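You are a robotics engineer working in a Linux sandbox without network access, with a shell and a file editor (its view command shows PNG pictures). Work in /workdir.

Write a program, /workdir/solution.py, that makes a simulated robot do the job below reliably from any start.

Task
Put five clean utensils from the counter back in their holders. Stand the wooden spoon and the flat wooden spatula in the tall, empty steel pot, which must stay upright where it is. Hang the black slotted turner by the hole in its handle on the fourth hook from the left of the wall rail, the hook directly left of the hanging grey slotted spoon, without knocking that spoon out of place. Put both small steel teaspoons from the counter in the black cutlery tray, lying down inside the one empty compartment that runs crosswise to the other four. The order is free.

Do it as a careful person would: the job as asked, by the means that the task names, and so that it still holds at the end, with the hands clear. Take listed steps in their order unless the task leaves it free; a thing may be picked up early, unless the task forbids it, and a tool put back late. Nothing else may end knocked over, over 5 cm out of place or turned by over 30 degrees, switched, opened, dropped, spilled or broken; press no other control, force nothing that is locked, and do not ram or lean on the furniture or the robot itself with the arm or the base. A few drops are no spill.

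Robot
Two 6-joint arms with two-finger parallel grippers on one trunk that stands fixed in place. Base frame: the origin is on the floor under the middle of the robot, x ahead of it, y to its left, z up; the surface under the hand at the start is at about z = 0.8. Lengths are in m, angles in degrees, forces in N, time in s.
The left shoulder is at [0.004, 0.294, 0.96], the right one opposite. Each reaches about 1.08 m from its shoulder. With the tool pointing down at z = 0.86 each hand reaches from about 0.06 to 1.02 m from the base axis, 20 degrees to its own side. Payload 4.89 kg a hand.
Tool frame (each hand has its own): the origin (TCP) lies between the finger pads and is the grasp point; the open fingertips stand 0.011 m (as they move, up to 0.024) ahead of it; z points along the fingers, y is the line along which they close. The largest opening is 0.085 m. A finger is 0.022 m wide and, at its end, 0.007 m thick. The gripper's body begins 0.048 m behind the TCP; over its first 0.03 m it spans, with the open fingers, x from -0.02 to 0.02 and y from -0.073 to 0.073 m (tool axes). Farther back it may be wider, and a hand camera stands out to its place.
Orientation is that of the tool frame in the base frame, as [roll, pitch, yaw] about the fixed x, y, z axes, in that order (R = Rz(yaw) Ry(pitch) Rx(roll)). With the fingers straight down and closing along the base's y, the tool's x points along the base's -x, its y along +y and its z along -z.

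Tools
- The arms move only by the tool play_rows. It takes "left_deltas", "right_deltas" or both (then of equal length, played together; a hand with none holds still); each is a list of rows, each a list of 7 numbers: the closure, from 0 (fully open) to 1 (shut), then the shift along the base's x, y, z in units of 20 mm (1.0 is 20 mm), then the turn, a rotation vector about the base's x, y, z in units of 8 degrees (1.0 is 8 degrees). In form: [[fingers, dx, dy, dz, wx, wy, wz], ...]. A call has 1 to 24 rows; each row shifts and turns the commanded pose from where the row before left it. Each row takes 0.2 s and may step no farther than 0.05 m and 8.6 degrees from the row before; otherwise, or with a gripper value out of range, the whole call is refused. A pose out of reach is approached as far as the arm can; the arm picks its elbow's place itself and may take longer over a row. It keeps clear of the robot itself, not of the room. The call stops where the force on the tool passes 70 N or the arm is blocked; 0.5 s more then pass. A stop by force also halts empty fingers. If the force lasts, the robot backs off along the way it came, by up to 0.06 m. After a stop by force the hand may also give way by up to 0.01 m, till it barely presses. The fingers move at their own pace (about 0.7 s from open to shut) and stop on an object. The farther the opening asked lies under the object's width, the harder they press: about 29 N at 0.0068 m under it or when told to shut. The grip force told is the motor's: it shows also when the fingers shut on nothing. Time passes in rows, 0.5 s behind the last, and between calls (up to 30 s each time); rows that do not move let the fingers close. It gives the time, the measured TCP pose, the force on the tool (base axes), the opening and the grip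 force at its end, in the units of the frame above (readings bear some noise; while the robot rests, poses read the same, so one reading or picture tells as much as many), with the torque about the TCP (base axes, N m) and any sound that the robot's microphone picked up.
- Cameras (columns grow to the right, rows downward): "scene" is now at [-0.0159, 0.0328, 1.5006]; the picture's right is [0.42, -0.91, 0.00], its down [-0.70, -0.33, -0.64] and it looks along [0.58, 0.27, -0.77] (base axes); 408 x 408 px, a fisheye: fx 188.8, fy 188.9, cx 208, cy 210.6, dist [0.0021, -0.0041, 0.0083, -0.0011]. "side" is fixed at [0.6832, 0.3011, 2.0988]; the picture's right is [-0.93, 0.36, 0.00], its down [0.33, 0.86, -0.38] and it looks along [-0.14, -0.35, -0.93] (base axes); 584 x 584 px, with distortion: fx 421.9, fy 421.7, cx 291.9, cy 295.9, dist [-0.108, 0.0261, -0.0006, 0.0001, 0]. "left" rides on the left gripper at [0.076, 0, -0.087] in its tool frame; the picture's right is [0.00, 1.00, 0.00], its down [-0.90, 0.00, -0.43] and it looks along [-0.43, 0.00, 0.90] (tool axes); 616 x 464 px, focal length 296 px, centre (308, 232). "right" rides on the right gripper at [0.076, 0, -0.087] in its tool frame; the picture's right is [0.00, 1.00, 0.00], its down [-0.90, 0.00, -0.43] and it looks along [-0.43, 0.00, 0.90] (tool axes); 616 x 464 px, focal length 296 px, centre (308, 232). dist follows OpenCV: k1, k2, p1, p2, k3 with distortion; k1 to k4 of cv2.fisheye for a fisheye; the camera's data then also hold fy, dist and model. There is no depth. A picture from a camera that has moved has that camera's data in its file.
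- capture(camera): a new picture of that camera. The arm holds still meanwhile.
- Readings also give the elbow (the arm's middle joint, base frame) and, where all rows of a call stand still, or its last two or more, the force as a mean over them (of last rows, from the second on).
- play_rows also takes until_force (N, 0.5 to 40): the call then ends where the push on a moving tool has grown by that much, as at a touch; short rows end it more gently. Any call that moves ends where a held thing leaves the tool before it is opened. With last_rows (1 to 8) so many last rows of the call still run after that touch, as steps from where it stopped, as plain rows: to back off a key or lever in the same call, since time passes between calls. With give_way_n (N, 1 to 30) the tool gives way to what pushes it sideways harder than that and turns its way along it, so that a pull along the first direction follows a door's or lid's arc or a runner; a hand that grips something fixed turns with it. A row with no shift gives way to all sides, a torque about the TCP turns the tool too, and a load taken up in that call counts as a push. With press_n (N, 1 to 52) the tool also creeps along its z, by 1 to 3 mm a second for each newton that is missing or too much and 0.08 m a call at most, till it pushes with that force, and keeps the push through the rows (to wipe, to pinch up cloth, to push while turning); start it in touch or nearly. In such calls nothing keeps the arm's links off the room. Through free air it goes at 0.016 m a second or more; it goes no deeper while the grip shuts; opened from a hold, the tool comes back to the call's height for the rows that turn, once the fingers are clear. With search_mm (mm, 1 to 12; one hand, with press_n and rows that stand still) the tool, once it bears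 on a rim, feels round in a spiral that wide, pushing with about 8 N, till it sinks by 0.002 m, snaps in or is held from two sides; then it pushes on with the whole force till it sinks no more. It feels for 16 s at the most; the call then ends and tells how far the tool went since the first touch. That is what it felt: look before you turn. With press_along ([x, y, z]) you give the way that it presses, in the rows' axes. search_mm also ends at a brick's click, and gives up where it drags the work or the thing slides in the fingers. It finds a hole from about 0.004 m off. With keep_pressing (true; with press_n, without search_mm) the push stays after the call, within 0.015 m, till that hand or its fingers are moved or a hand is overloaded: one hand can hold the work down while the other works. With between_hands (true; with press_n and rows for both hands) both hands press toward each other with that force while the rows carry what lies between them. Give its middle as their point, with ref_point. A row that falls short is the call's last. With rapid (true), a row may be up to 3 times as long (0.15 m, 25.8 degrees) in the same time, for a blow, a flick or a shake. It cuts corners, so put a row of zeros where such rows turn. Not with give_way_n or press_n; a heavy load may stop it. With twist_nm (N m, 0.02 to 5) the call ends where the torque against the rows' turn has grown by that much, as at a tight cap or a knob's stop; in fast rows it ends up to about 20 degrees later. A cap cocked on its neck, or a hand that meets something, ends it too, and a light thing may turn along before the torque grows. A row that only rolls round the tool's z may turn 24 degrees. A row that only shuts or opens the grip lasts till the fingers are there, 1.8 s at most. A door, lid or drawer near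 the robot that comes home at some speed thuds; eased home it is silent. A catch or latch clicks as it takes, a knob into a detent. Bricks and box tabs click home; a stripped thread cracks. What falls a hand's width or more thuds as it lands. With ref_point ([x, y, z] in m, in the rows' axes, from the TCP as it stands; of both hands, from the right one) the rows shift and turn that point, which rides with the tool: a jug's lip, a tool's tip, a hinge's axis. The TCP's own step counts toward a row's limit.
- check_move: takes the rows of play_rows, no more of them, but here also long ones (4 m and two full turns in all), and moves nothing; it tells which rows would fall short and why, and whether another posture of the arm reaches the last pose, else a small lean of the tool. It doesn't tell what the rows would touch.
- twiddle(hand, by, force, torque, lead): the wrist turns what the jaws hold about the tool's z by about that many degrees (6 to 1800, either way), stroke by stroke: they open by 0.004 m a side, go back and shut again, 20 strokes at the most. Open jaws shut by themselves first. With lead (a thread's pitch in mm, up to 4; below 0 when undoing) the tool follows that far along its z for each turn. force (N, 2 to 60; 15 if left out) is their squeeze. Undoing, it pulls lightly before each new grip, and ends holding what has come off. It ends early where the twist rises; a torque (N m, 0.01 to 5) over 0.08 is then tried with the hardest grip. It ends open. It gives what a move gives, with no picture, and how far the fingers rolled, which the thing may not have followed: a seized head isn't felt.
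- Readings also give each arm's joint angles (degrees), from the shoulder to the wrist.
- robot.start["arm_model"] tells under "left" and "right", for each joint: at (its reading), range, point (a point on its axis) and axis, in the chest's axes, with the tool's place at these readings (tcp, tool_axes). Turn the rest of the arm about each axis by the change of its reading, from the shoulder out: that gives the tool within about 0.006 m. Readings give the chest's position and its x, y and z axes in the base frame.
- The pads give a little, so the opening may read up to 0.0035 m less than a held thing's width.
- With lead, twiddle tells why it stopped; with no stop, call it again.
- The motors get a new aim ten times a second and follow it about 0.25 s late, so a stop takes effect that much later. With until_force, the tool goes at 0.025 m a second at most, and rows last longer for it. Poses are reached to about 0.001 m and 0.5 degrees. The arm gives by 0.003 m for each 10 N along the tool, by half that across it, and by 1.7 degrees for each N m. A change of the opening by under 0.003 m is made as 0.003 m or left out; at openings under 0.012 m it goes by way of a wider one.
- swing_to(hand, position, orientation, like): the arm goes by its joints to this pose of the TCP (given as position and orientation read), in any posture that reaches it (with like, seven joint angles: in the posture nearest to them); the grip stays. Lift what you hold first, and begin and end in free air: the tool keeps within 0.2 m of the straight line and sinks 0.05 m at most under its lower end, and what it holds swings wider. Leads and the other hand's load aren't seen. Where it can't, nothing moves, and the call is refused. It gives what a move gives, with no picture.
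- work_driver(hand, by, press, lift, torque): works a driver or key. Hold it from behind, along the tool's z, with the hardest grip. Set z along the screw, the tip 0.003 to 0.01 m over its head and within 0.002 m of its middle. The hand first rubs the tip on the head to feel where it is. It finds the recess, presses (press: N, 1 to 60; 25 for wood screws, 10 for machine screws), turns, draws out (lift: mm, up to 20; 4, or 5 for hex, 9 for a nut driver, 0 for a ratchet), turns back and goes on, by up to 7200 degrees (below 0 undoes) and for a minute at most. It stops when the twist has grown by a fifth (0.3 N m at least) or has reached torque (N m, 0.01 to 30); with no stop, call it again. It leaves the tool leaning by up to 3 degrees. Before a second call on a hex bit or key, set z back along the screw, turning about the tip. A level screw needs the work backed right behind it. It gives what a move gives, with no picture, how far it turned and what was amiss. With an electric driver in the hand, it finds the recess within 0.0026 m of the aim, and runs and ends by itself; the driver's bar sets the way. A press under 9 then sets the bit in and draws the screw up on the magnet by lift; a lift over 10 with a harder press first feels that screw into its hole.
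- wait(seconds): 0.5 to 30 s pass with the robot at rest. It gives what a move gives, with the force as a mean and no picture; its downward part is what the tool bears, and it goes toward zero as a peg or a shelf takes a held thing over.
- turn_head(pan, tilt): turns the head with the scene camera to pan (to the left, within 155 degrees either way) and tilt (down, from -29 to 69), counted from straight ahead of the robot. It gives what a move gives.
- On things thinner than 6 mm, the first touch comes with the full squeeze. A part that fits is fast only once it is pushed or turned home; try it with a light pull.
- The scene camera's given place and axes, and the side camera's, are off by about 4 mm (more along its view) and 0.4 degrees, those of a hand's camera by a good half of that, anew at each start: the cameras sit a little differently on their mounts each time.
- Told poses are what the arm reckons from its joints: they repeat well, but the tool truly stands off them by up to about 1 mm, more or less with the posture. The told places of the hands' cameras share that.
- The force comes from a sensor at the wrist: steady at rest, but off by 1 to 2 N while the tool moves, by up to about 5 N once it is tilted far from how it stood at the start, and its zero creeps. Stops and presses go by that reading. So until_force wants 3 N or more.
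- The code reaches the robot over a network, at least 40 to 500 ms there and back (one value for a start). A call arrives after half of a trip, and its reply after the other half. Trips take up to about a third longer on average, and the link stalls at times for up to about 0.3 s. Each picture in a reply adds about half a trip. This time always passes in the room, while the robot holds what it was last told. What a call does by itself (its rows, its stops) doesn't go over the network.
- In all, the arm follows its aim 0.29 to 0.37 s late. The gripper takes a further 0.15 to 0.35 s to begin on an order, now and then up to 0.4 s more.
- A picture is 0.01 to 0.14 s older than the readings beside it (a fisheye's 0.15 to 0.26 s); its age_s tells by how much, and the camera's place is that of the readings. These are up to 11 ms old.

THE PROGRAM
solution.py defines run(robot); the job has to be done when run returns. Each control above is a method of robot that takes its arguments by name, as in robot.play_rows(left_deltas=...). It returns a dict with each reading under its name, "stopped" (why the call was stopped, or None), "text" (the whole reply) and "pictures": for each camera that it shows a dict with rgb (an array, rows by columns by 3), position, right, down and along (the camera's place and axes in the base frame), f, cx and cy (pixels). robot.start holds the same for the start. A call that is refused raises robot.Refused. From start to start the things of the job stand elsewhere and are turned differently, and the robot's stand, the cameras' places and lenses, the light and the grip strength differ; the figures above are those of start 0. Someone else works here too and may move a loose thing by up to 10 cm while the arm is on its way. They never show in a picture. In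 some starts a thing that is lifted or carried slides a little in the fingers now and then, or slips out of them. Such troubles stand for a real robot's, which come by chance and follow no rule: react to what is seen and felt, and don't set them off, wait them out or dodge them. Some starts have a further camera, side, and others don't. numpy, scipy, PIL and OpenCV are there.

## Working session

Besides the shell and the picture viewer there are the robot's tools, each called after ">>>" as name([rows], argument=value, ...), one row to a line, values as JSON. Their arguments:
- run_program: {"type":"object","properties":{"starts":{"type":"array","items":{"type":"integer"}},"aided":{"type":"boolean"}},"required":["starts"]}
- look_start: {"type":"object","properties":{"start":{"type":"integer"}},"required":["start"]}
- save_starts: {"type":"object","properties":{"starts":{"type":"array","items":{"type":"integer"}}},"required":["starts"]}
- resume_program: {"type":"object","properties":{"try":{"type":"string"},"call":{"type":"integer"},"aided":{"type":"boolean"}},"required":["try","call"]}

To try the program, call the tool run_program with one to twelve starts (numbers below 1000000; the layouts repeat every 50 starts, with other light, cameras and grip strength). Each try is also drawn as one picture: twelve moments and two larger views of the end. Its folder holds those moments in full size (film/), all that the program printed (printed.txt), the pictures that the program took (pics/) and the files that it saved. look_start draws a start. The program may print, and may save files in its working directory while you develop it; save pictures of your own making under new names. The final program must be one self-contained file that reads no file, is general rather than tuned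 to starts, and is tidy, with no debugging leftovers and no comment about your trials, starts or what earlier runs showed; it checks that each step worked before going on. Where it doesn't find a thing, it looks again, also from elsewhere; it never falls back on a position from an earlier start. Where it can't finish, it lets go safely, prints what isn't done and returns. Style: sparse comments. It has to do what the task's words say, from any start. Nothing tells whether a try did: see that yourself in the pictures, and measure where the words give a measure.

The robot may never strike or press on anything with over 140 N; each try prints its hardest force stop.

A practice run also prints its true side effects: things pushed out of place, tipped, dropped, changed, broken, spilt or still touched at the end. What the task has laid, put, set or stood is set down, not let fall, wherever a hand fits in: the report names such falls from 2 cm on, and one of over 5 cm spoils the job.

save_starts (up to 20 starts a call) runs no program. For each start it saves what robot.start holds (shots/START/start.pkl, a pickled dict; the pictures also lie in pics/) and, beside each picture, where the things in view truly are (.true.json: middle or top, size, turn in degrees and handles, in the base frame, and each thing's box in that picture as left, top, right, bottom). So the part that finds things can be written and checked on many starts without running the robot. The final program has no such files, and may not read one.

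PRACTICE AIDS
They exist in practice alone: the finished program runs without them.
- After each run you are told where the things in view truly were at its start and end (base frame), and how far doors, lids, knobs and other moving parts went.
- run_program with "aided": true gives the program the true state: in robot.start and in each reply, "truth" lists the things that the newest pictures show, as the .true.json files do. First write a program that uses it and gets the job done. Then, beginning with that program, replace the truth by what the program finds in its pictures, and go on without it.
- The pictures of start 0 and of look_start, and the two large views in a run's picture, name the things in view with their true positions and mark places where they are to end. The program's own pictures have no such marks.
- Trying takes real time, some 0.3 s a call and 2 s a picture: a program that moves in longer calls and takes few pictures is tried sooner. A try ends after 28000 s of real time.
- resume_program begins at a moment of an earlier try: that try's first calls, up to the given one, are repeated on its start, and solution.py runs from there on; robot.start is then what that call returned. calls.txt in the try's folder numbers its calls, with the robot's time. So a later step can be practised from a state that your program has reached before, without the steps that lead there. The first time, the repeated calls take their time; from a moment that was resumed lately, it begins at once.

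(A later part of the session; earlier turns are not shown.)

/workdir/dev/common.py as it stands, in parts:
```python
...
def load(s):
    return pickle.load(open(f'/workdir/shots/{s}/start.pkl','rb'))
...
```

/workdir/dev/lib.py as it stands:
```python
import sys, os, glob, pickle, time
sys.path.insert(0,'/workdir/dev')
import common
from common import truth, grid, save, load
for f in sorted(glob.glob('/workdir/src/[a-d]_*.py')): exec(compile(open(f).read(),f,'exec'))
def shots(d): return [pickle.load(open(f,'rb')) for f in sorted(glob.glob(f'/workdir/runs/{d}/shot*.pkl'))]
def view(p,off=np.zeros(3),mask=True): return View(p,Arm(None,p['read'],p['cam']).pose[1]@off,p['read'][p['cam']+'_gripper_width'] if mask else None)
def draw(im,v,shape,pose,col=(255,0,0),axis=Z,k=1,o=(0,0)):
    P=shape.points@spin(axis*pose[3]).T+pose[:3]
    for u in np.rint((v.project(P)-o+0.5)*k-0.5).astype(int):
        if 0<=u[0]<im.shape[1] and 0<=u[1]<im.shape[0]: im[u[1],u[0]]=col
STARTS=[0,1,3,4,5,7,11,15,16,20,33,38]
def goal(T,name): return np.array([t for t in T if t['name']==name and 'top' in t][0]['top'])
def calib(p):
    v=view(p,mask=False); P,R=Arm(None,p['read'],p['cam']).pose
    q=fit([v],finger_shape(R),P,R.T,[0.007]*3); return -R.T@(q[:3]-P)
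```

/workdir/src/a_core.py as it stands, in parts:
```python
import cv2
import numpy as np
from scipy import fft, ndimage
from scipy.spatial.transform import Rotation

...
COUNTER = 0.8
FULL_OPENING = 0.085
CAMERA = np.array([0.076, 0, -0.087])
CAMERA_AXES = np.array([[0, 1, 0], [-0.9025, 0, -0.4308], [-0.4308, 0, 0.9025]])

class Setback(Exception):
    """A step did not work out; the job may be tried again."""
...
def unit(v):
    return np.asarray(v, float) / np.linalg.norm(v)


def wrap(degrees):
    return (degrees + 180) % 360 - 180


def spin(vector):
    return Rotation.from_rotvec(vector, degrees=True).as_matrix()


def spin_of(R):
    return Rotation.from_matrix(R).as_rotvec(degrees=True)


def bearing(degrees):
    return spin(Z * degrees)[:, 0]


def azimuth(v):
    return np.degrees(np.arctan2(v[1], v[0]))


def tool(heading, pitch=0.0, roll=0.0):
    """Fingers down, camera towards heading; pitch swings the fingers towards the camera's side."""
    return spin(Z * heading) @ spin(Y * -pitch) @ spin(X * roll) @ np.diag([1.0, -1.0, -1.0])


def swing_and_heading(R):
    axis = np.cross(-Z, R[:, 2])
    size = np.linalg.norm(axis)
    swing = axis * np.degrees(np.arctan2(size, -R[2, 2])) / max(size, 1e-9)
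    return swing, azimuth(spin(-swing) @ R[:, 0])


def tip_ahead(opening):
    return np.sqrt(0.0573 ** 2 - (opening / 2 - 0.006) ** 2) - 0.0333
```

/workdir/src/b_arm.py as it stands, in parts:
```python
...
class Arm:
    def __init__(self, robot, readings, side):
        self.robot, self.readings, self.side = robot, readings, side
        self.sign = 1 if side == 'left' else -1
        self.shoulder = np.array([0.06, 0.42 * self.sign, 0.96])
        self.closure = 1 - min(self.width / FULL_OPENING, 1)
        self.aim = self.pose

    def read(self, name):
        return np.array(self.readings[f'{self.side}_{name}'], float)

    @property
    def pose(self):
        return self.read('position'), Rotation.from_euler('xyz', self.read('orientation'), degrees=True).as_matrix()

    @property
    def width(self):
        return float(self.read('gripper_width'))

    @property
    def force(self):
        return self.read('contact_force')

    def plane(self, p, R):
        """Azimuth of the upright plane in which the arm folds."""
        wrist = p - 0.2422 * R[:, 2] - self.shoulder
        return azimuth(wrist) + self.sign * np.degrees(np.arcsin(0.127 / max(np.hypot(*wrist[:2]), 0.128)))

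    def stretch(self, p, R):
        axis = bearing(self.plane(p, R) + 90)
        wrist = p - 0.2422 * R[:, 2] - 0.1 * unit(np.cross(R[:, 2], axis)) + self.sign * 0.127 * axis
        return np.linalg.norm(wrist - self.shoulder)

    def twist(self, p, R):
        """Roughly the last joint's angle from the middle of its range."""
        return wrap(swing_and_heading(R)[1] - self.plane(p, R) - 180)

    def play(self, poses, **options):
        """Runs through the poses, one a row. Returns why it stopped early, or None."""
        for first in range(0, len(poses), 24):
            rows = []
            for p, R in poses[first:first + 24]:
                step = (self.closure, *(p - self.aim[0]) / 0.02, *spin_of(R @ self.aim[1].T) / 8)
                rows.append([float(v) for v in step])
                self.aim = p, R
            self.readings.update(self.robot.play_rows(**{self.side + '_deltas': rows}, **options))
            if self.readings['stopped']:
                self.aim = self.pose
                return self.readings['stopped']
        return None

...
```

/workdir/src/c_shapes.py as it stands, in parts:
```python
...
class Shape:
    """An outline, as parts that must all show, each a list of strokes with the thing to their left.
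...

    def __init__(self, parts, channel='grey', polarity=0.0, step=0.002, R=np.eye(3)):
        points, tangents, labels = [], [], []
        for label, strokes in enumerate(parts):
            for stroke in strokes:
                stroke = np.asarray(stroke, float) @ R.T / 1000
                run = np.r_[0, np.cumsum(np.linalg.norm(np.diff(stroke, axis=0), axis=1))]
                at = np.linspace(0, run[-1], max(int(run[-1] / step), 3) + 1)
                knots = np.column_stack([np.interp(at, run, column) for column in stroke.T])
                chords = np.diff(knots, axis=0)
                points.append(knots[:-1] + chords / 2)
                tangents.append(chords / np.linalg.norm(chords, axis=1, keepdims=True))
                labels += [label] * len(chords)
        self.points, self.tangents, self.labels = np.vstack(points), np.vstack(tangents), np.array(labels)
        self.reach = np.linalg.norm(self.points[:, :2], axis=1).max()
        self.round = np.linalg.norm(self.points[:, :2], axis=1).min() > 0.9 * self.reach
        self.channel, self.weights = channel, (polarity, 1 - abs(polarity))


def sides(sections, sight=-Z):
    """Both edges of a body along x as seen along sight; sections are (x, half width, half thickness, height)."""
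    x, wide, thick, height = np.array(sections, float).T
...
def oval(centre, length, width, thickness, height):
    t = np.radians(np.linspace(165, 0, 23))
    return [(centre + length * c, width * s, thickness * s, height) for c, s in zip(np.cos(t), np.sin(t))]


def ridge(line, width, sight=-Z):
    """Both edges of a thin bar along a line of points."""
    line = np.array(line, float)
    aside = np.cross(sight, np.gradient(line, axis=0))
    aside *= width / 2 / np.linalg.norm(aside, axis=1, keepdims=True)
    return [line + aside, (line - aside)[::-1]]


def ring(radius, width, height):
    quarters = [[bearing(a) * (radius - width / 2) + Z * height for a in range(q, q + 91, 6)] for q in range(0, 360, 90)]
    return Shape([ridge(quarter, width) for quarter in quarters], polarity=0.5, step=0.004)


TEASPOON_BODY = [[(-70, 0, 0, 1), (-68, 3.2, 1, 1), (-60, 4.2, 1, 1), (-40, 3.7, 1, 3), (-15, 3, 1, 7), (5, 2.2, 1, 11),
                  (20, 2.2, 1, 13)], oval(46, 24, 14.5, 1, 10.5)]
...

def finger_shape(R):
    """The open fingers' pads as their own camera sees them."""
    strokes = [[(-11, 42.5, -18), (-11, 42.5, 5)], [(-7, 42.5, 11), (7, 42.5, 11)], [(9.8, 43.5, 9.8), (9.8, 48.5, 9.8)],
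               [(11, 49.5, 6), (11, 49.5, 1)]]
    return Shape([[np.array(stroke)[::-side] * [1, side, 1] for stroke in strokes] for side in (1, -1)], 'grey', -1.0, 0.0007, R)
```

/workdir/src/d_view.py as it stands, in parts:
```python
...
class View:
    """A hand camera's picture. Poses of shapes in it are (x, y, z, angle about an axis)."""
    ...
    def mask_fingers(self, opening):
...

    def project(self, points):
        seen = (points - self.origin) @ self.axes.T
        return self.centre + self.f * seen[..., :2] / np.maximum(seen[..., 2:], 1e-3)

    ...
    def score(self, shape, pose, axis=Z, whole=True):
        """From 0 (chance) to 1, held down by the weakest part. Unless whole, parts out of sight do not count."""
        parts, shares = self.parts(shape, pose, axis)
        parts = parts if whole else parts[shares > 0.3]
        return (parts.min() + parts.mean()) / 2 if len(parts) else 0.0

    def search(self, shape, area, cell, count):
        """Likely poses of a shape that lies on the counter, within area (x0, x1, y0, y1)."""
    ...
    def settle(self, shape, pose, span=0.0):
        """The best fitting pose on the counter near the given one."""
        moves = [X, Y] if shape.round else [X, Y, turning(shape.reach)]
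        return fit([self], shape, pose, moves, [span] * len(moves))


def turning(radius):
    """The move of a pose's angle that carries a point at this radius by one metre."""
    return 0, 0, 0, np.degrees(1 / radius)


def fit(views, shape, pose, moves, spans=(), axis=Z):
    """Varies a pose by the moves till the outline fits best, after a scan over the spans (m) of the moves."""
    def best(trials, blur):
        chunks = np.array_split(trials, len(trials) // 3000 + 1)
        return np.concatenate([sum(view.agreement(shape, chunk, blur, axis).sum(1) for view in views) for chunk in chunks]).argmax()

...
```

```bash
cd /workdir/src; mkdir -p old; mv e1.py e2.py e3.py e4.py old/; cp a_core.py b_arm.py c_shapes.py d_view.py x_dbg.py old/
python3 - <<'E'
import re
s=open('a_core.py').read()
s=s.replace("import cv2\n","from collections import Counter\nfrom itertools import product\n\nimport cv2\n",1)
s=s.replace("from scipy.spatial.transform","from scipy.spatial.distance import cdist\nfrom scipy.spatial.transform")
s=s.replace('''def swing_and_heading''','''def dipped(heading, dip):
    """The turn of a utensil whose head points towards heading and by dip downwards."""
    return spin(Z * heading) @ spin(Y * dip)


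def camera_at(eye, target):
    """The tool's pose that has its camera, from below the fingers, look from eye at target."""
    along = unit(target - eye)
    right = unit(np.cross(Z, along))
    R = np.column_stack([right, np.cross(along, right), along]) @ CAMERA_AXES
    return eye - R @ CAMERA, R


def swing_and_heading''')
s=s.replace("CAMERA_AXES = np.array([[0, 1, 0], [-0.9025, 0, -0.4308], [-0.4308, 0, 0.9025]])","CAMERA_AXES = np.array([[0, 1, 0], [-0.90245, 0, -0.4308], [-0.4308, 0, 0.90245]])")
open('a_core.py','w').write(s)

s=open('b_arm.py').read()
s=s.replace('''        self.aim = self.pose

    def read''','''        self.aim = self.pose
        self.camera_offset = np.zeros(3)
        self.load = None

    def read''')
s=s.replace('''    @property
    def force(self):
        return self.read('contact_force')

''','''    @property
    def holding(self):
        return self.load is not None and self.width > self.load.width / 2

''')
s=s.replace('''    def play(self''','''    def reaches(self, p, R):
        return self.stretch(p, R) <= 0.806 and abs(self.twist(p, R)) <= 160

    def play(self''')
s=s[:s.index("            if self.readings['stopped']:")]+'''            stopped = self.readings['stopped']
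            if stopped:
                self.aim = self.pose
            if self.load and not self.holding:
                raise Setback(f'the {self.load.utensil.name} slipped out')
            if stopped:
                return stopped
        return None

    def line(self, start, end, pace):
        """Poses from start to end, turning the way round that the wrist allows."""
        ends = [np.r_[p, swing_and_heading(R)[0], self.plane(p, R) + 180 + self.twist(p, R)] for p, R in (start, end)]
        change = ends[1] - ends[0]
        turn = np.linalg.norm(change[3:6]) + abs(change[6])
        count = int(max(np.linalg.norm(change[:3]) / 0.045, turn / 8) / pace) + 1
        return [(v[:3], spin(v[3:6]) @ tool(v[6])) for v in np.linspace(*ends, count + 1)[1:]]

    def move(self, p, R, via=(), pace=1.0):
        self.aim = self.pose
        stops = [self.aim, *via, (np.array(p), R)]
        poses = [pose for leg in zip(stops, stops[1:]) for pose in self.line(*leg, pace)]
        stopped = self.play(poses + poses[-1:] * 2)
        if stopped or np.linalg.norm(self.pose[0] - p) > 0.01:
            raise Setback(f'the {self.side} arm did not get through: {stopped}')

    def shift(self, step, pace=0.5):
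        p, R = self.pose
        self.move(p + step, R, pace=pace)

    def rise(self, height):
        if self.pose[0][2] < height - 0.005:
            self.shift(Z * (height - self.pose[0][2]))

    def feel(self, p, R, force=4.0, pace=0.045):
        """Creeps to a pose till it touches something. Returns whether it did."""
        self.aim = self.pose
        return bool(self.play(self.line(self.aim, (p, R), pace), until_force=force))

    def grip(self, opening):
        self.closure = 1 - opening / FULL_OPENING
        self.play([self.aim] * 2)

    def release(self, room):
        self.load = None
        self.grip(self.width + room)

    def travel(self, p, R):
        """Goes to a pose, the fingers open, by way of a height that clears all on the counter."""
        here, turn = self.pose
        self.closure = 0
        self.move(p, R, via=[(np.r_[at[:2], TRAVEL], by) for at, by in ((here, turn), (p, R)) if at[2] < TRAVEL - 0.02])

    def park(self):
        place = np.array([0.38, 0.58 * self.sign, TRAVEL])
        if np.linalg.norm(self.pose[0] - place) > 0.01:
            self.travel(place, tool(180))

    def look(self, masked=True):
        self.readings.update(self.robot.capture(camera=self.side))
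        return View(self.readings['pictures'][self.side], self.pose[1] @ self.camera_offset, self.width if masked else None)

    def look_down(self, eye, heading=180):
        self.travel(eye - tool(heading) @ CAMERA, tool(heading))
        return self.look()
'''
open('b_arm.py','w').write(s)
s=open('a_core.py').read().replace("FULL_OPENING = 0.085","TRAVEL = 1.14\nFULL_OPENING = 0.085"); open('a_core.py','w').write(s)

s=open('c_shapes.py').read()
s=s.replace("def __init__(self, parts, channel='grey', polarity=0.0, step=0.002, R=np.eye(3)):","def __init__(self, parts, channel='grey', polarity=0.0, step=0.002, R=np.eye(3)):")
s=s.replace('''        self.channel, self.weights = channel, (polarity, 1 - abs(polarity))
''','''        self.channel, self.weights = channel, (polarity, 1 - abs(polarity))

    def at(self, pose):
        return self.points @ spin(Z * -pose[3]) + pose[:3]
''')
s=s[:s.index("TEASPOON_BODY")]+'''class Utensil:
    """A kind of utensil. Its body runs along x towards the head; it may be gripped at the spots (m along x), tilted
    by (pitch, roll), with the camera turned by one of the flips from the head's side; the first of each is best."""

    def __init__(self, name, body, looks, cell, least, spots, tilts, flips=(0,), slots=()):
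        self.name, self.body, self.looks = name, [np.array(part, float) for part in body], looks
        self.cell, self.least, self.spots, self.tilts, self.flips = cell, least, spots, tilts, flips
        self.lying = Shape([*map(sides, body[:-1]), sides(body[-1]) + list(slots)], *looks)

    def section(self, spot):
        """Width and height of the middle at a spot, in m."""
        table = np.vstack(self.body) / 1000
        return 2 * np.interp(spot, table[:, 0], table[:, 1]), np.interp(spot, table[:, 0], table[:, 3])

    def outline(self, R, sight, anchor, last=np.inf, looks=None, step=0.002):
        """The body up to x = last, turned by R and seen along sight, from a point on it."""
        parts = [part[part[:, 0] <= last] - 1000 * np.array([anchor[0], 0, 0, anchor[2]]) for part in self.body]
        return Shape([sides(part, R.T @ sight) for part in parts if len(part) > 1], *(looks or self.looks), step, R)


TEASPOON = Utensil(
    'teaspoon',
    [[(-70, 0, 0, 1), (-68, 3.2, 1, 1), (-60, 4.2, 1, 1), (-40, 3.7, 1, 3), (-15, 3, 1, 7), (5, 2.2, 1, 11), (20, 2.2, 1, 13)],
     oval(46, 24, 14.5, 1, 10.5)],
    ('steel', 0.6), 0.0015, 0.45, (-0.01, -0.019, 0.0),
    [(0, 0), (0, 8), (0, -8), (0, 15), (0, -15), (15, 0), (-15, 0)], flips=(0, 180))
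SPOON = Utensil(
    'wooden spoon',
    [[(-150, 0, 0, 6), (-148, 5, 4, 6), (-143, 7, 5.5, 6), (-10, 6.2, 5.5, 6), (64, 5.8, 5.5, 6)], oval(107, 43.5, 24.5, 4, 8)],
    ('wood', 0.7), 0.003, 0.55, (-0.055, -0.035, -0.075, -0.095), [(0, 0), (0, 10), (0, -10)])
SPATULA = Utensil(
    'wooden spatula',
    [[(-151, 0, 0, 6), (-148, 7, 4, 6), (-139, 9.7, 5.5, 6), (-126, 9, 5.5, 6), (-112, 6.8, 5.5, 6), (-10, 6.2, 5.2, 6),
      (73, 5.7, 5, 6)], [(75, 6, 3, 5), (103, 28.5, 4, 6), (144, 28.5, 1, 10), (149, 0, 0, 10)]],
    ('wood', 0.7), 0.003, 0.55, SPOON.spots, SPOON.tilts)
TURNER = Utensil(
    'turner',
    [[(-168, 0, 0, 8), (-167.5, 3.3, 2.5, 8), (-166, 6.3, 4.3, 8), (-162, 10, 6, 8.2), (-155, 12.2, 7, 8.5),
      (-135, 12.7, 7.7, 9.3), (-110, 12.3, 7.6, 10.3), (-80, 10.5, 7, 11.5), (-44, 8, 6, 13)],
     [(-42, 4, 3, 13), (0, 4, 3, 17), (48, 4, 3, 10)],
     [(60, 22, 1, 7), (85, 36, 1, 4), (150, 40, 1, 2), (161, 32, 1, 2), (163, 0, 0, 2)]],
    ('grey', 0.0), 0.0025, 0.3, (-0.057, -0.067), [(-25, 0), (-15, 0)],
    slots=[edge for y in (-20, -6.6, 6.6, 20) for edge in ridge([(90, y, 4), (141, y, 2)], 4)])
HOLE = np.array([-0.155, 0, 0.0085])
FOOT = np.array([0.15, 0, 0.005])

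TRAY = Shape([[edge for y in (-177, 177) for edge in ridge([(-125, y, 50), (125, y, 50)], 6)],
              [edge for x in (-142, 142) for edge in ridge([(x, -160, 50), (x, 160, 50)], 6)],
              ridge([(-130, 105, 44), (130, 105, 44)], 3),
              [edge for x in (-68, 0, 68) for edge in ridge([(x, -165, 44), (x, 100, 44)], 3)]], polarity=0.3, step=0.005)
COMPARTMENT = np.array([0, 0.138, 0.004])
POT, BOWL, DISH = ring(63, 5.5, 116), ring(112, 6, 64), ring(84, 4, 28)
SCALES = Shape([[[(-99, -87, 15), (99, -87, 15)]], [[(111, -75, 15), (111, 75, 15)]],
                [[(99, 87, 15), (-99, 87, 15)]], [[(-111, 75, 15), (-111, -75, 15)]]], polarity=1.0, step=0.004)


def hook_shape(sight):
    """A rail hook from its free tip: prong, stem and, from the side, the seat between them."""
    prong = [(0, 0, 0), (1.3, 0, -12.4), (2.2, 0, -15.4), (4.6, 0, -18), (8.3, 0, -19)]
    seat = [(8.3, 0, -19), (21.5, 0, -19), (25, 0, -18), (27.6, 0, -15.5), (28.5, 0, -12)]
    stem = [(28.5, 0, -12), (28.5, 0, 28)]
    lines = (prong, seat, stem) if abs(sight[1]) > 0.5 else (prong[:3], stem)
    return Shape([ridge(line, 3.5, sight) for line in lines], 'fine', step=0.001)


'''+s[s.index("def finger_shape"):]
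open('c_shapes.py','w').write(s)
E
cat > e_grasp.py <<'E'


# ---------------------------------------------------------------- grasps

def hand_outline(opening):
    """Points on the gripper and its camera, and where the fingertips close, in the tool's frame."""
    half, tip = opening / 2, tip_ahead(opening)
    corners = np.array([(0.011, 0, tip), (0.011, half + 0.007, tip), (0.011, half + 0.013, tip - 0.008),
                        (0.012, half + 0.013, tip - 0.04), (0.018, half + 0.031, tip - 0.051), (0.02, 0.072, -0.07),
                        (0.03, 0.06, -0.1)])
    flank = np.vstack([np.linspace(a, b, int(np.linalg.norm(b - a) / 0.006) + 2) for a, b in zip(corners, corners[1:])])
    camera = list(product(np.linspace(-0.06, 0.1, 17), (-0.02, 0, 0.02), [-0.082]))
    return np.vstack([camera, *(flank * (x, y, 1) for x, y in product((-1, 0, 1), (-1, 1)))])


class Grasp:
    """A way to take a lying utensil. p and R tell where the utensil's frame then stands in the tool's frame."""

    def __init__(self, arm, utensil, place, choice):
        flip, spot, (pitch, roll) = choice
        self.arm, self.utensil, self.place, self.choice = arm, utensil, place, choice
        self.heading = place[3] + flip
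        self.width, height = utensil.section(spot)
        self.opening = self.width + (0.016 if roll else 0.02)
        self.slack = 0.0007 if roll else 0.0018
        R = tool(self.heading, pitch, roll)
        hand = hand_outline(self.opening) @ R.T
        depth = (height + hand[:, 2].min()) / R[2, 2]
        self.touch = place[:3] + spot * bearing(place[3]) + Z * height - depth * R[:, 2], R
        self.hand = self.touch[0] + hand
        self.R = tool(flip, pitch).T
        self.p = Z * (depth + self.slack) - self.R @ (spot, 0, height)

    def merit(self, obstacles):
        """The room round the hand in mm, up to what is plenty, less what the choice costs."""
        _, spot, tilt = self.choice
        above = np.maximum(self.hand[:, 2:] - obstacles[:, 2], 0)
        room = np.hypot(cdist(self.hand[:, :2], obstacles[:, :2]), above).min(initial=0.012)
        cost = 0.15 * np.abs(np.subtract(tilt, self.utensil.tilts[0])).sum() + 50 * abs(spot - self.utensil.spots[0])
        return 1000 * room - cost - abs(self.arm.twist(*self.touch)) / 200

    def pose(self, point):
        """Where a point of the held utensil is, and how the utensil is turned."""
        p, R = self.arm.pose
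        return p + R @ (self.p + self.R @ point), R @ self.R

    def hand_for(self, point, p, R):
        """The tool's pose that brings a point of the utensil to p, with the utensil turned by R."""
        R = R @ self.R.T
        return p - R @ (self.p + self.R @ point), R

    def sight(self, view, anchor, spans, least, **outline):
        """Corrects p and R from a picture. Spans (m): along, across and above the utensil, and its pivoting."""
        at, R = self.pose(anchor)
        shape = self.utensil.outline(R, unit(at - view.origin), anchor, **outline)
        moves = [move for move, span in zip([*R.T, turning(shape.reach)], spans) if span]
        pose = fit([view], shape, at, moves, [span for span in spans if span], R[:, 1])
        if view.score(shape, pose, R[:, 1], whole=False) < least:
            return False
        R = spin(R[:, 1] * pose[3]) @ R
        p, hand = self.arm.pose
        self.p, self.R = hand.T @ (pose[:3] - R @ anchor - p), hand.T @ R
        return True
E
cat > f_job.py <<'E'


# ---------------------------------------------------------------- the job

HOOK_SPACING = 0.093
HUNG = np.array([0.016, 0, -0.0205])
# The hole's way along the hook: mm from the tip in x and z, and the handle's greatest angle from upright.
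THREAD = [(0.6, -6, 76), (1.4, -9, 68), (2.4, -11.8, 61), (3.9, -13.9, 50), (5.4, -15.2, 42), (7, -16.4, 33),
          (9.4, -17.8, 21), (12.4, -18.6, 10), (14, -19.5, 2)]
SURVEY = [(0.27, 0.2), (0.42, 0.3), (0.54, 0.14), (0.27, -0.2), (0.52, -0.22), (0.4, -0.01)]
WIDER_SURVEY = [(0.33, 0.48), (0.36, -0.42)]


class Job:
    def __init__(self, robot):
        readings = dict(robot.start)
        self.troubles = Setback, robot.Refused
        self.arms = self.left, self.right = Arm(robot, readings, 'left'), Arm(robot, readings, 'right')
        self.surveys, self.stale = 0, True
        self.fixtures, self.lying, self.doubts, self.misses = {}, [], [], Counter()
        self.hook = self.filled_end = self.lean = None

    def park(self):
        for arm in sorted(self.arms, key=lambda arm: -arm.sign * arm.pose[0][1]):
            arm.park()

    def nearer_arm(self, p):
        return self.left if p[1] > 0 else self.right

    # Finding things

    def find_hook(self):
        """Finds the hook left of the hanging spoon. The pale wall also shows how each camera sits to its fingers."""
        views = []
        for arm, y in ((self.right, -0.1), (self.left, 0.2)):
            arm.travel(np.array([0.58, y + 0.03 * np.sin(2 * self.surveys), 1.36]), tool(180, -80))
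            view, (p, R) = arm.look(masked=False), arm.pose
            fingers = finger_shape(R)
            seen = fit([view], fingers, p, R.T, [0.007] * 3)
            if view.score(fingers, seen) > 0.3:
                view.origin += p - seen[:3]
                arm.camera_offset += R.T @ (p - seen[:3])
            view.mask_fingers(arm.width)
            views.append(view)
        coarse, fine = (TURNER.outline(dipped(180, 90), X, HOLE, -44, ('grey', -1.0), step) for step in (0.006, 0.001))
        hole = fit(views, coarse, (0.91, -0.14, 1.4), [2 * X, Y, 2 * Z], [0.05, 0.22, 0.05])
        hole = fit(views, fine, hole, [X, Y, Z])
        if min(view.score(fine, hole) for view in views) > 0.5:
            self.hook = hole[:3] + (-0.0177, HOOK_SPACING, 0.0204)

    def survey(self, kinds):
        """Looks over the counter, each time from other places."""
        if self.hook is None:
            self.find_hook()
        shift = bearing(140 * self.surveys) * 0.04 * (self.surveys > 0)
        views = []
        for arm in self.arms:
            self.arms[arm is self.left].park()
            spots = [spot for spot in SURVEY + WIDER_SURVEY * (self.surveys > 1) if self.nearer_arm(spot) is arm]
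            views += [arm.look_down(shift + (*spot, TRAVEL + 0.087)) for spot in spots]
        self.park()
        self.surveys += 1
        for shape in (TRAY, POT, BOWL, DISH, SCALES):
            for _, place in find(views, shape, 0.004, 0.45)[:1]:
                self.fixtures[shape] = place
        found = [(support, kind, place) for kind in kinds for support, place in find(views, kind.lying, kind.cell, kind.least)]
        self.lying = []
        for _, kind, place in sorted(found, key=lambda entry: -entry[0] / (1 + self.doubted(entry[2]))):
            taken = [other.lying.at(there) for other, there in self.lying]
            overlaps = any((cdist(kind.lying.at(place), points).min(1) < 0.012).mean() > 0.5 for points in taken)
            listed = sum(other is kind for other, _ in self.lying)
            if not overlaps and not self.in_tray(place) and listed < 1 + (kind is TEASPOON):
                self.lying.append((kind, place))
        self.stale = False

    def doubted(self, place):
        return sum(np.linalg.norm(place[:2] - doubt[:2]) < 0.02 for doubt in self.doubts)

    def in_tray(self, place):
        tray = self.fixtures.get(TRAY)
        return tray is not None and (abs((place - tray)[:3] @ spin(Z * tray[3])) < (0.15, 0.185, 1)).all()

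    def fixture(self, shape, view=None):
        """A holder's place, measured anew if a view is given."""
        if shape not in self.fixtures:
            raise Setback('the holder was not found')
        if view:
            place = view.settle(shape, self.fixtures[shape], 0.012)
            if view.score(shape, place, whole=False) < 0.25:
                raise Setback('the holder is not where it was')
            self.fixtures[shape] = place
        return self.fixtures[shape]

    # Taking up and putting back

    def plan(self, utensil, place, arms):
        things = [*self.fixtures.items(), *((kind.lying, there) for kind, there in self.lying)]
        obstacles = np.vstack([shape.at(there) for shape, there in things])
        obstacles = obstacles[np.linalg.norm(obstacles[:, :2] - place[:2], axis=1) < 0.25]
        choices = product(utensil.flips, utensil.spots, utensil.tilts)
        grasps = [Grasp(arm, utensil, place, choice) for choice in choices for arm in arms]
        grasps = [grasp for grasp in grasps if grasp.arm.reaches(grasp.touch[0] + Z * 0.18, grasp.touch[1])]
        if not grasps:
            raise Setback(f'the {utensil.name} is out of reach')
        return max(grasps, key=lambda grasp: grasp.merit(obstacles) - 2 * arms.index(grasp.arm)
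                   - 6 * self.misses[utensil, grasp.choice])

    def confirm(self, utensil, place, view, span, whole):
        seen = view.settle(utensil.lying, place, span)
        if view.score(utensil.lying, seen, whole=whole) < utensil.least:
            self.doubts.append(place)
            raise Setback(f'the {utensil.name} is not where it was')
        return seen

    def take(self, kinds, arms=None):
        """Picks up a utensil of one of the kinds, looking at it twice on the way down."""
        listed = [i for kind in kinds for i, entry in enumerate(self.lying) if entry[0] is kind]
        if not listed:
            raise Setback(f'no {" or ".join(kind.name for kind in kinds)} is in sight')
        utensil, place = self.lying.pop(listed[0])
        grasp = self.plan(utensil, place, arms or sorted(self.arms, key=lambda arm: arm is not self.nearer_arm(place)))
        arm = grasp.arm
        eye = place[:3] + bearing(grasp.heading) * (utensil.lying.reach - 0.035) + Z * 0.28
        place = self.confirm(utensil, place, arm.look_down(eye, grasp.heading), 0.012, True)
        grasp = self.plan(utensil, place, [arm])
        p, R = grasp.touch
        arm.move(p + Z * 0.15, R)
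        arm.grip(grasp.opening)
        self.misses[utensil, grasp.choice] += 1
        if arm.feel(p + Z * 0.06, R, pace=0.11):
            raise Setback('something is in the way')
        grasp = Grasp(arm, utensil, self.confirm(utensil, place, arm.look(), 0.005, False), grasp.choice)
        p, R = grasp.touch
        early = arm.feel(p + Z * 0.055, R, pace=0.11) or arm.feel(p + Z * 0.008, R, pace=0.11)
        if early or arm.feel(p - Z * 0.005, R) and arm.pose[0][2] > p[2] + 0.003:
            raise Setback('a finger came down on something')
        arm.shift(Z * grasp.slack)
        arm.grip(0)
        if not grasp.width / 2 < arm.width < grasp.width + 0.008:
            arm.grip(grasp.opening)
            raise Setback(f'the fingers missed the {utensil.name}')
        self.misses[utensil, grasp.choice] -= 1
        arm.load = grasp
        arm.rise(0.96)
        return arm

    def recover(self):
        """Lays what is still held back where it came from and clears the hands."""
        self.stale = True
        for arm in self.arms:
            try:
                if arm.holding:
                    grasp = arm.load
                    p, R = grasp.hand_for(np.zeros(3), grasp.place[:3], dipped(grasp.place[3], 0))
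                    arm.rise(TRAVEL if arm.pose[1][2, 2] > -0.85 else 0.96)
                    arm.move(p + Z * 0.15, R, pace=0.7)
                    arm.feel(p - Z * 0.005, R, pace=0.08)
                    arm.release(0.014)
            except self.troubles as trouble:
                print(f'While putting back: {trouble}')
            if not arm.holding:
                arm.load = None
        for arm in self.arms:
            if not arm.load:
                arm.rise(0.99)
                arm.park()

    # The turner

    def sight_hook(self):
        """Pins down the hook's tip with the right camera from the front and the left one from the side."""
        if self.hook is None:
            raise Setback('the hanging spoon was not found')
        self.right.travel(self.hook + (-0.14, 0, -0.015), tool(180, -58))
        front = self.right.look()
        self.right.move((0.55, -0.15, 1.2), tool(180, -25))
        self.left.travel(*camera_at(self.hook + (-0.105, 0.195, -0.012), self.hook + (-0.003, 0, -0.012)))
        side, tip = self.left.look(), self.hook
        for view, moves in ((front, [Y]), (side, [X, Z]), (front, [Y])):
            shape = hook_shape(unit(tip - view.origin))
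            pose = fit([view], shape, tip, moves, [0.008] * len(moves))
            if view.score(shape, pose) < 0.05:
                raise Setback('the hook is not clear to see')
            tip = pose[:3]
        return tip

    def watch_handle(self, span):
        """Where the held turner's hole is, by the left camera."""
        grasp = self.right.load
        if not grasp.sight(self.left.look(), HOLE + X * 0.03, (span, 0, span, span / 2), 0.2, last=-80, looks=('fine', -1.0),
                           step=0.001):
            raise Setback('the turner has shifted in the fingers')
        return grasp.pose(HOLE)[0]

    def hang(self):
        tip = self.sight_hook()
        arm = self.take([TURNER], [self.right])
        grasp = arm.load

        def hand(hole, angle, heading=0):
            return grasp.hand_for(HOLE, hole, dipped(180 + heading * np.clip((angle - 45) / 20, 0, 1), 92.5 - angle))

        def entry(angle):
            return tip + 0.007 * dipped(180, -angle)[:, 0]

        def approach():
            for angle, heading in product(range(76, 62, -2), (0, 6, 12)):
                if arm.reaches(*hand(entry(angle) + Z * 0.004, angle, heading)):
                    return angle, heading
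            raise Setback('the hook is out of reach with this grip')

        def thread(nudge, angle, heading):
            way = [(entry(angle) + nudge, angle)]
            for x, z, limit in THREAD:
                hole, turn = tip + nudge + (x / 1000, 0, z / 1000), min(limit, angle)
                turn = next((t for t in range(turn, turn + 12) if arm.reaches(*hand(hole, t, heading))), turn)
                jammed = arm.feel(*hand(hole, turn, heading), force=12, pace=0.1 if len(way) == 1 else 0.3)
                off = self.watch_handle(0.005) - hole
                if jammed or off[2] > 0.003 and len(way) < 3:
                    break
                way.append((hole, turn))
            else:
                if arm.feel(arm.pose[0] - Z * 0.009, arm.pose[1], force=3, pace=0.02):
                    return True
            for hole, turn in way[::-1]:
                arm.feel(*hand(hole, turn, heading), force=20, pace=0.3)
            return False

        angle, heading = approach()
        arm.move(*hand(tip + (-0.045, 0, 0), angle, heading), via=[hand(tip + (-0.12, 0, -0.08), angle, heading)], pace=0.7)
        self.watch_handle(0.022)
        grasp.sight(arm.look(), HOLE, (0, 0.005, 0, 0), 0.3, last=-110, looks=('grey', -1.0), step=0.001)
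        for x, y in ((0, 0), (0, 1.4), (0, -1.4), (-1.5, 0), (1.5, 0)):
            nudge = np.array([x, y, 0]) / 1000
            angle, heading = approach()
            for offset in ((-0.022, 0, 0.004), (0, 0, 0.004), (0, 0, 0)):
                if arm.feel(*hand(entry(angle) + nudge + offset, angle, heading), force=8, pace=0.11):
                    break
                self.watch_handle(0.008)
            else:
                arm.move(*hand(entry(angle) + nudge, angle, heading))
                if thread(nudge, angle, heading):
                    arm.release(0.016)
                    arm.shift(-0.1 * arm.pose[1][:, 2], pace=0.3)
                    return
            self.watch_handle(0.012)
            arm.feel(*hand(entry(angle) + (0, 0, 0.004), angle, heading), force=20, pace=0.11)
        arm.shift(-0.05 * X)
        raise Setback('the turner did not go on the hook')

    def count_hung(self):
        if self.hook is None:
            return 0
        self.left.park()
        self.right.travel(np.array([0.6, self.hook[1], 1.36]), tool(180, -80))
        view, shape = self.right.look(), TURNER.outline(dipped(180, 90), X, HOLE, -44, ('grey', -1.0), 0.001)
        pose = fit([view], shape, self.hook + HUNG, [Y, Z, turning(0.1)], [0.012] * 3, X)
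        return int(view.score(shape, pose, X) > 0.5)

    # The teaspoons

    def compartment(self, view=None):
        """The crosswise compartment's middle, and the heading along it towards the robot."""
        tray = self.fixture(TRAY, view)
        return tray[:3] + spin(Z * tray[3]) @ COMPARTMENT, 180 + wrap(2 * tray[3]) / 2

    def lay(self):
        middle, heading = self.compartment()
        arm = self.take([TEASPOON])
        grasp = arm.load
        flip = grasp.choice[0]
        end = flip if self.filled_end is None else 180 - self.filled_end

        def hand():
            return grasp.hand_for(np.zeros(3), middle + 0.042 * bearing(heading + end), dipped(heading + flip + 5, 0))

        p, R = hand()
        along, here = bearing(heading), arm.pose[0]
        over = np.r_[p[:2], here[2]]
        arm.move(over, R, via=[(over + along * ((here - over) @ along), R)], pace=0.7)
        view = arm.look()
        middle, heading = self.compartment(view)
        grasp.sight(view, X * 0.04 * np.cos(np.radians(flip)), (0.025, 0, 0, 0), 0.35)
        p, R = hand()
        arm.move(p + Z * 0.065, R, pace=0.5)
        arm.feel(p - Z * 0.004, R, pace=0.07)
        if arm.pose[0][2] > p[2] + 0.016:
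            raise Setback('the teaspoon does not go into the compartment')
        arm.shift(Z * 0.002)
        arm.release(0.008)
        arm.rise(0.96)
        self.filled_end = end

    def count_laid(self):
        middle, heading = self.compartment()
        arm = min(self.arms, key=lambda arm: np.linalg.norm(arm.pose[0] - middle))
        view = arm.look_down(middle + 0.08 * bearing(heading) + Z * 0.28, heading)
        spoons = []
        for place in view.search(TEASPOON.lying, middle[[0, 0, 1, 1]] + (-0.08, 0.08, -0.08, 0.08), TEASPOON.cell, 12):
            inside = abs((TEASPOON.lying.at(place) - middle) @ spin(Z * heading))[:, :2] < (0.138, 0.034)
            new = all(np.linalg.norm(place[:2] - other[:2]) > 0.03 for other in spoons)
            if inside.all() and new and view.score(TEASPOON.lying, place) > 0.3:
                spoons.append(place)
        return len(spoons)

    # The wooden utensils

    def stand(self):
        """Leans the utensil, head down, the way it would slide to by itself; the second goes beside the first."""
        pot = self.fixture(POT)[:3] + Z * 0.004
        arm = self.take([SPATULA, SPOON], [self.right, self.left])
        grasp, watcher = arm.load, self.arms[arm is self.left]
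        if self.lean is None:
            ways = [(azimuth(pot - arm.shoulder) + arm.sign * 8, 53, inset) for inset in (0.042, 0.034)]
        else:
            ways = [(self.lean + turn * arm.sign, 55, inset) for inset in (0.044, 0.034) for turn in (20, -20)]

        def hand(way, inset, height):
            return grasp.hand_for(FOOT, pot - inset * bearing(way[0]) + Z * height, dipped(180 + way[0], way[1]))

        arm.move(*hand(ways[0], 0.02, 0.2), pace=0.7)
        watcher.travel(*camera_at(pot + 0.26 * bearing(ways[0][0] - 80 * arm.sign) + Z * 0.4, pot + Z * 0.17))
        for way in ways:
            view = watcher.look()
            pot = self.fixture(POT, view)[:3] + Z * 0.004
            if not grasp.sight(view, X * 0.06, (0.03, 0, 0.025, 0.03), 0.35):
                raise Setback(f'the {grasp.utensil.name} has shifted in the fingers')
            arm.move(*hand(way, 0.02, 0.15), pace=0.5)
            if not arm.feel(*hand(way, way[2], 0.03), force=3, pace=0.11):
                arm.feel(*hand(way, way[2], -0.012), force=3)
            if grasp.pose(FOOT)[0][2] < pot[2] + 0.02:
                arm.release(0.006)
                arm.grip(0.04)
                arm.shift(-0.1 * arm.pose[1][:, 2])
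                self.lean = way[0] if self.lean is None else self.lean
                return
            arm.move(*hand(way, 0.02, 0.2), pace=0.3)
        raise Setback(f'the {grasp.utensil.name} does not go down into the pot')

    def count_stood(self):
        pot = self.fixture(POT)[:3]
        lean = azimuth(pot - self.right.shoulder) if self.lean is None else self.lean
        self.park()
        view = self.nearer_arm(pot).look_down(pot + 0.07 * bearing(lean) - X * 0.04 + Z * 0.46)
        R = dipped(180 + lean, 50)
        rim = pot + 0.052 * bearing(lean) + Z * 0.12
        shape = SPOON.outline(R, unit(rim - view.origin), np.zeros(3), -10)
        for count in range(2):
            pose = fit([view], shape, rim, [R[:, 0], R[:, 1], turning(0.1)], [0.02, 0.045, 0.08])
            if view.score(shape, pose) < 0.35:
                return count
            view.blank(shape.at(pose))
        return 2

    # All of it

    def chore(self, kinds, wanted, do, count):
        """Repeats a step till the holder shows as many things as wanted. Returns how many it shows."""
        done = 0
        for _ in range(wanted + 5):
            try:
                if self.stale:
                    self.survey(kinds)
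                do()
            except self.troubles as trouble:
                print(f'Setback: {trouble}')
                self.recover()
            try:
                done, before = count(), done
                self.stale |= done <= before
                self.park()
            except self.troubles as trouble:
                print(f'Setback: {trouble}')
                self.recover()
            if done >= wanted:
                break
        return done


def run(robot):
    job = Job(robot)
    chores = [('the turner on its hook', [TURNER, TEASPOON, SPATULA, SPOON], 1, job.hang, job.count_hung),
              ('both teaspoons in the tray', [TEASPOON, SPATULA, SPOON], 2, job.lay, job.count_laid),
              ('the wooden spoon and spatula in the pot', [SPATULA, SPOON], 2, job.stand, job.count_stood)]
    for name, kinds, wanted, do, count in chores:
        try:
            done = job.chore(kinds, wanted, do, count) >= wanted
        except job.troubles as trouble:
            print(f'Setback: {trouble}')
            done = False
        print(f'{"Done" if done else "Not done"}: {name}')
E
python3 - <<'E'
s=open('/workdir/src/d_view.py').read()
s=s.replace('''    def project(self''','''    def blank(self, points):
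        """Hides the middle of a thing that has been counted."""
        for image in self.images.values():
            cv2.fillConvexPoly(image, cv2.convexHull(np.rint(self.project(points)).astype(np.int32)), 0)
        self.fields = {}

    def project(self''')
s+='''

def find(views, shape, cell, least):
    """Places on the counter where a shape shows well in some view, by how much all views support them."""
    found = []
    for view in views:
        x, y, _ = view.origin
        for place in view.search(shape, (max(x - 0.08, 0.17), min(x + 0.34, 0.9), y - 0.3, y + 0.3), cell, 4):
            if view.score(shape, place) > least:
                scores = np.array([other.score(shape, other.settle(shape, place)) for other in views])
                found.append((view.score(shape, place) + np.maximum(scores - 0.3, 0).sum(), place))
    return sorted(found, key=lambda entry: -entry[0])
'''
open('/workdir/src/d_view.py','w').write(s)
E
cat > x_dbg.py <<'E'


import pickle, sys, time
class Dbg:
    n = 0; log = None; rd = None
def note(*a):
    if Dbg.log is None: Dbg.log = open('log.txt', 'w')
    print(*a, file=Dbg.log, flush=True)
np.set_printoptions(precision=4, suppress=True, linewidth=220)
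def _caller(k=2):
    f = sys._getframe(k); names = []
    while f and len(names) < 3:
        n = f.f_code.co_name
        if n not in ('look_down', 'travel', 'shift', 'rise', 'release', '<genexpr>', '<listcomp>') and not n.startswith('_'): names.append(n)
        f = f.f_back
    return names
_look = Arm.look
def _look2(self, masked=True):
    v = _look(self, masked); tag = _caller()[0]
    p = dict(self.readings['pictures'][self.side]); p.update(tag=tag, cam=self.side, off=self.camera_offset.copy())
    p['read'] = {k: x for k, x in self.readings.items() if k != 'pictures'}
    with open(f'shot{Dbg.n:03d}_{tag}.pkl', 'wb') as f: pickle.dump(p, f)
    v.idx = Dbg.n; note('shot', Dbg.n, tag, self.side); Dbg.n += 1
    return v
Arm.look = _look2
_play = Arm.play
def _play2(self, poses, **o):
    c = _caller()
    try: return _play(self, poses, **o)
    finally:
        r = self.readings
        note(f"{r['clock']:.0f}", self.side[0], '<'.join(c[:2]), self.pose[0], 'err', np.round((self.pose[0] - poses[-1][0]) * 1000, 1), 'F', self.read('contact_force'), 'w', self.width, 'j7', self.read('joint angles')[-1], (r['stopped'] or '')[:90], r.get('sound', '') or '')
Arm.play = _play2
_score = View.score
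def _score2(self, shape, pose, axis=Z, whole=True):
    s = _score(self, shape, pose, axis, whole); c = _caller()
    if c[0] != 'find':
        if c[0] != 'count_laid' or s > 0.15: note('   score', '<'.join(c[:2]), round(float(s), 2), pose)
        with open('fits.pkl', 'ab') as f: pickle.dump((getattr(self, 'idx', -1), self.project(shape.points @ spin(axis * -pose[3]) + pose[:3]), s), f)
    return s
View.score = _score2
_find = find
def find(views, shape, cell, least):
    t = time.process_time(); r = _find(views, shape, cell, least); u = []
    for s, p in r:
        if all(np.linalg.norm(p[:2] - q[:2]) > 0.02 for _, q in u): u.append((s, p))
    note('find', round(shape.reach, 3), round(time.process_time() - t, 1), *[f'{s:.2f}@({p[0]:.3f},{p[1]:.3f},{p[3]:.0f})' for s, p in u[:5]])
    return r
_plan = Job.plan
def _plan2(self, utensil, place, arms):
    g = _plan(self, utensil, place, arms)
    things = [*self.fixtures.items(), *((kind.lying, there) for kind, there in self.lying)]
    note('plan', utensil.name, place, g.arm.side, g.choice, round(g.merit(np.vstack([s.at(t) for s, t in things])), 1)); return g
Job.plan = _plan2
_sight = Grasp.sight
def _sight2(self, view, anchor, spans, least, **o):
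    a, R = self.pose(anchor); ok = _sight(self, view, anchor, spans, least, **o); b, Q = self.pose(anchor)
    note('   sight', ok, np.round(R.T @ (b - a) * 1000, 1), round(spin_of(R.T @ Q)[1], 1), *(['hole', np.round(self.pose(HOLE)[0], 4)] if self.utensil is TURNER else [])); return ok
Grasp.sight = _sight2
_print = print
def print(*a, **k):
    _print(*a, **k)
    if 'file' not in k: note('PRINT', *a)
E
cat > ../dev/build.sh <<'E'
#!/bin/sh
cd /workdir/src; if [ "$1" = dev ]; then cat [a-f]_*.py x_dbg.py $2 > ../solution.py; else cat [a-f]_*.py > ../solution.py; fi
python3 -c "exec(open('/workdir/solution.py').read())" && wc -l ../solution.py
E
chmod +x ../dev/build.sh; sed -i 's/\[a-d\]_/[a-f]_/; s/exec(compile(open(f).read(),f,.exec.))/exec(compile(open(f).read(),f,"exec"))/' ../dev/lib.py; ../dev/build.sh dev
cd ../dev; cat > t10.py <<'E'
from lib import *
np.set_printoptions(precision=3,suppress=True,linewidth=200)
S=shots('008_start0'); R=Arm(None,S[0]['read'],'right'); L=Arm(None,S[0]['read'],'left')
g=Grasp(R,TURNER,np.array([.54,-.01,.8,180]),(0,-0.057,(-25,0))); print(g.p+g.R@HOLE,g.touch[0],g.opening)
for o in product((0,.05),(-.05,0,.05)):
    tip=np.array([.873+o[0],-.057+o[1],1.4225])
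    hand=lambda hole,angle,heading=0: g.hand_for(HOLE,hole,dipped(180+heading*np.clip((angle-45)/20,0,1),92.5-angle))
    entry=lambda a: tip+0.007*dipped(180,-a)[:,0]
    ok=[(a,h) for a,h in product(range(76,58,-2),(0,6,12)) if R.reaches(*hand(entry(a)+Z*.004,a,h))]
    a,h=ok[0]
    print(o,ok[:3],np.array([R.stretch(*hand(tip+(x/1000,0,z/1000),min(b,a),h)) for x,z,b in THREAD]),'front',round(R.stretch(tip+(-.14,0,-.015),tool(180,-58)),3),'obs',round(L.stretch(*camera_at(tip+(-.105,.195,-.012),tip+(-.003,0,-.012))),3))
print(entry(76)-tip, camera_at(np.array([.78,.13,1.41]),np.array([.87,-.057,1.41]))[0])
for s in (0,38):
    S=shots(f'008_start{s}'); offs=[calib(S[4]),calib(S[5])]; V=[view(p,offs[i%2]) for i,p in enumerate(S[:4])]
    for n,sh,c,l in [(n,globals()[n],.004,.45) for n in ('TRAY','POT','BOWL','DISH','SCALES')]+[(k.name,k.lying,k.cell,k.least) for k in (TURNER,TEASPOON,SPOON,SPATULA)]:
        t=time.time(); r=find(V,sh,c,l); u=[]
        for a,p in r:
            if all(np.linalg.norm(p[:2]-q[:2])>.02 for _,q in u): u.append((a,p))
        print(n,round(time.time()-t,1),*[f'{a:.2f}@({p[0]:.3f},{p[1]:.3f},{p[3]:.0f})' for a,p in u[:5]])
E
python3 t10.py
```

```text
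1003 ../solution.py
[-0.087  0.     0.061] [ 0.591 -0.01   0.825] 0.03780555555555556
(0, -0.05) [(76, 0), (76, 6), (76, 12)] [0.78  0.738 0.705 0.667 0.65  0.643 0.655 0.685 0.716] front 0.697 obs 0.806
(0, 0) [(76, 6), (76, 12), (74, 0)] [0.789 0.746 0.716 0.686 0.674 0.668 0.681 0.712 0.742] front 0.718 obs 0.793
(0, 0.05) [(74, 12), (72, 6), (72, 12)] [0.789 0.758 0.729 0.707 0.7   0.696 0.71  0.74  0.77 ] front 0.742 obs 0.783
(0.05, -0.05) [(74, 6), (74, 12), (72, 0)] [0.793 0.761 0.731 0.7   0.688 0.683 0.697 0.729 0.76 ] front 0.728 obs 0.843
(0.05, 0) [(72, 12), (70, 6), (70, 12)] [0.792 0.771 0.742 0.718 0.711 0.707 0.721 0.753 0.784] front 0.748 obs 0.831
(0.05, 0.05) [(68, 12), (66, 6), (66, 12)] [0.792 0.79  0.763 0.741 0.736 0.733 0.749 0.78  0.811] front 0.771 obs 0.821
[-0.002  0.     0.007] [0.828 0.03  1.441]
TRAY 2.3 1.71@(0.392,-0.230,1)
POT 0.1 1.92@(0.514,0.197,0)
BOWL 0.1 1.80@(0.818,0.186,0)
DISH 0.1 0.94@(0.825,-0.034,0)
SCALES 0.4 2.17@(0.798,-0.235,1)
turner 2.7 1.68@(0.541,-0.011,180) 0.62@(0.257,-0.205,270) 0.59@(0.406,-0.063,185) 0.54@(0.390,-0.044,7) 0.54@(0.536,-0.190,269)
teaspoon 4.5 2.72@(0.588,-0.216,261) 1.84@(0.667,0.157,89) 1.40@(0.482,-0.220,85) 1.21@(0.512,-0.319,269) 1.01@(0.583,-0.240,260)
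wooden spoon 1.8 2.05@(0.324,0.119,270)
wooden spatula 1.8 2.00@(0.244,0.121,270) 1.24@(0.324,0.124,270)
TRAY 1.8 1.60@(0.441,-0.280,360)
POT 0.1 1.90@(0.549,0.122,0)
BOWL 0.1
DISH 0.0
SCALES 0.4 2.17@(0.847,-0.286,180)
turner 2.5 1.63@(0.588,-0.060,180) 0.54@(0.454,-0.096,3) 0.52@(0.370,0.073,271) 0.49@(0.588,-0.229,272) 0.34@(0.461,-0.118,181)
teaspoon 3.6 2.71@(0.684,-0.282,93) 1.62@(0.552,0.030,180) 1.01@(0.533,-0.263,83) 0.70@(0.335,-0.094,183)
wooden spoon 2.2 2.09@(0.371,0.069,270) 1.09@(0.291,0.070,270)
wooden spatula 1.8 2.05@(0.291,0.072,270) 1.30@(0.372,0.081,270)
```

```bash
cd /workdir/dev; cat > t11.py <<'E'
from lib import *
np.set_printoptions(precision=3,suppress=True,linewidth=200)
S=shots('008_start0'); L=Arm(None,S[0]['read'],'left')
for e in [(-.093,.187,-.012),(-.105,.195,-.012),(-.105,.195,-.03),(-.105,.195,-.04),(-.1,.19,-.05),(-.12,.19,-.03),(-.11,.19,-.035)]:
  for t in (-.012,0.0):
    r=[]
    for o in product((0,.05),(-.05,0,.05)):
        tip=np.array([.873+o[0],-.057+o[1],1.4225]); p,R=camera_at(tip+e,tip+(-.003,0,t)); r.append(L.stretch(p,R))
    h=hand_outline(.085)@R.T+p-tip
    hook3=np.array([(x,.093,z) for x,z in [(0,0),(.001,-.012),(.008,-.019),(.02,-.019),(.028,-.01),(.028,0),(.028,.015),(.028,.03)]])
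    print(e,t,np.array(r),'hook3 gap',round(cdist(h,hook3).min(),3),'max x',round(h[:,0].max(),3),'twist',round(L.twist(p,R)))
E
python3 t11.py
```

```text
(-0.093, 0.187, -0.012) -0.012 [0.818 0.805 0.795 0.856 0.844 0.834] hook3 gap 0.01 max x 0.009 twist -63
(-0.093, 0.187, -0.012) 0.0 [0.812 0.799 0.788 0.85  0.837 0.827] hook3 gap 0.015 max x 0.007 twist -64
(-0.105, 0.195, -0.012) -0.012 [0.806 0.793 0.783 0.843 0.831 0.821] hook3 gap 0.023 max x -0.001 twist -62
(-0.105, 0.195, -0.012) 0.0 [0.799 0.786 0.776 0.837 0.825 0.815] hook3 gap 0.026 max x -0.002 twist -62
(-0.105, 0.195, -0.03) -0.012 [0.785 0.772 0.761 0.824 0.811 0.801] hook3 gap 0.022 max x -0.003 twist -62
(-0.105, 0.195, -0.03) 0.0 [0.78  0.767 0.756 0.819 0.806 0.796] hook3 gap 0.026 max x -0.004 twist -63
(-0.105, 0.195, -0.04) -0.012 [0.775 0.761 0.751 0.814 0.801 0.791] hook3 gap 0.022 max x -0.004 twist -63
(-0.105, 0.195, -0.04) 0.0 [0.771 0.757 0.746 0.811 0.797 0.787] hook3 gap 0.026 max x -0.005 twist -63
(-0.1, 0.19, -0.05) -0.012 [0.771 0.757 0.746 0.811 0.798 0.787] hook3 gap 0.016 max x -0.001 twist -63
(-0.1, 0.19, -0.05) 0.0 [0.768 0.754 0.742 0.809 0.795 0.784] hook3 gap 0.02 max x -0.002 twist -64
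(-0.12, 0.19, -0.03) -0.012 [0.773 0.759 0.748 0.811 0.797 0.787] hook3 gap 0.028 max x -0.012 twist -58
(-0.12, 0.19, -0.03) 0.0 [0.768 0.753 0.742 0.806 0.793 0.781] hook3 gap 0.032 max x -0.014 twist -58
(-0.11, 0.19, -0.035) -0.012 [0.777 0.763 0.751 0.815 0.802 0.791] hook3 gap 0.021 max x -0.006 twist -60
(-0.11, 0.19, -0.035) 0.0 [0.772 0.758 0.746 0.811 0.797 0.786] hook3 gap 0.025 max x -0.007 twist -61
```

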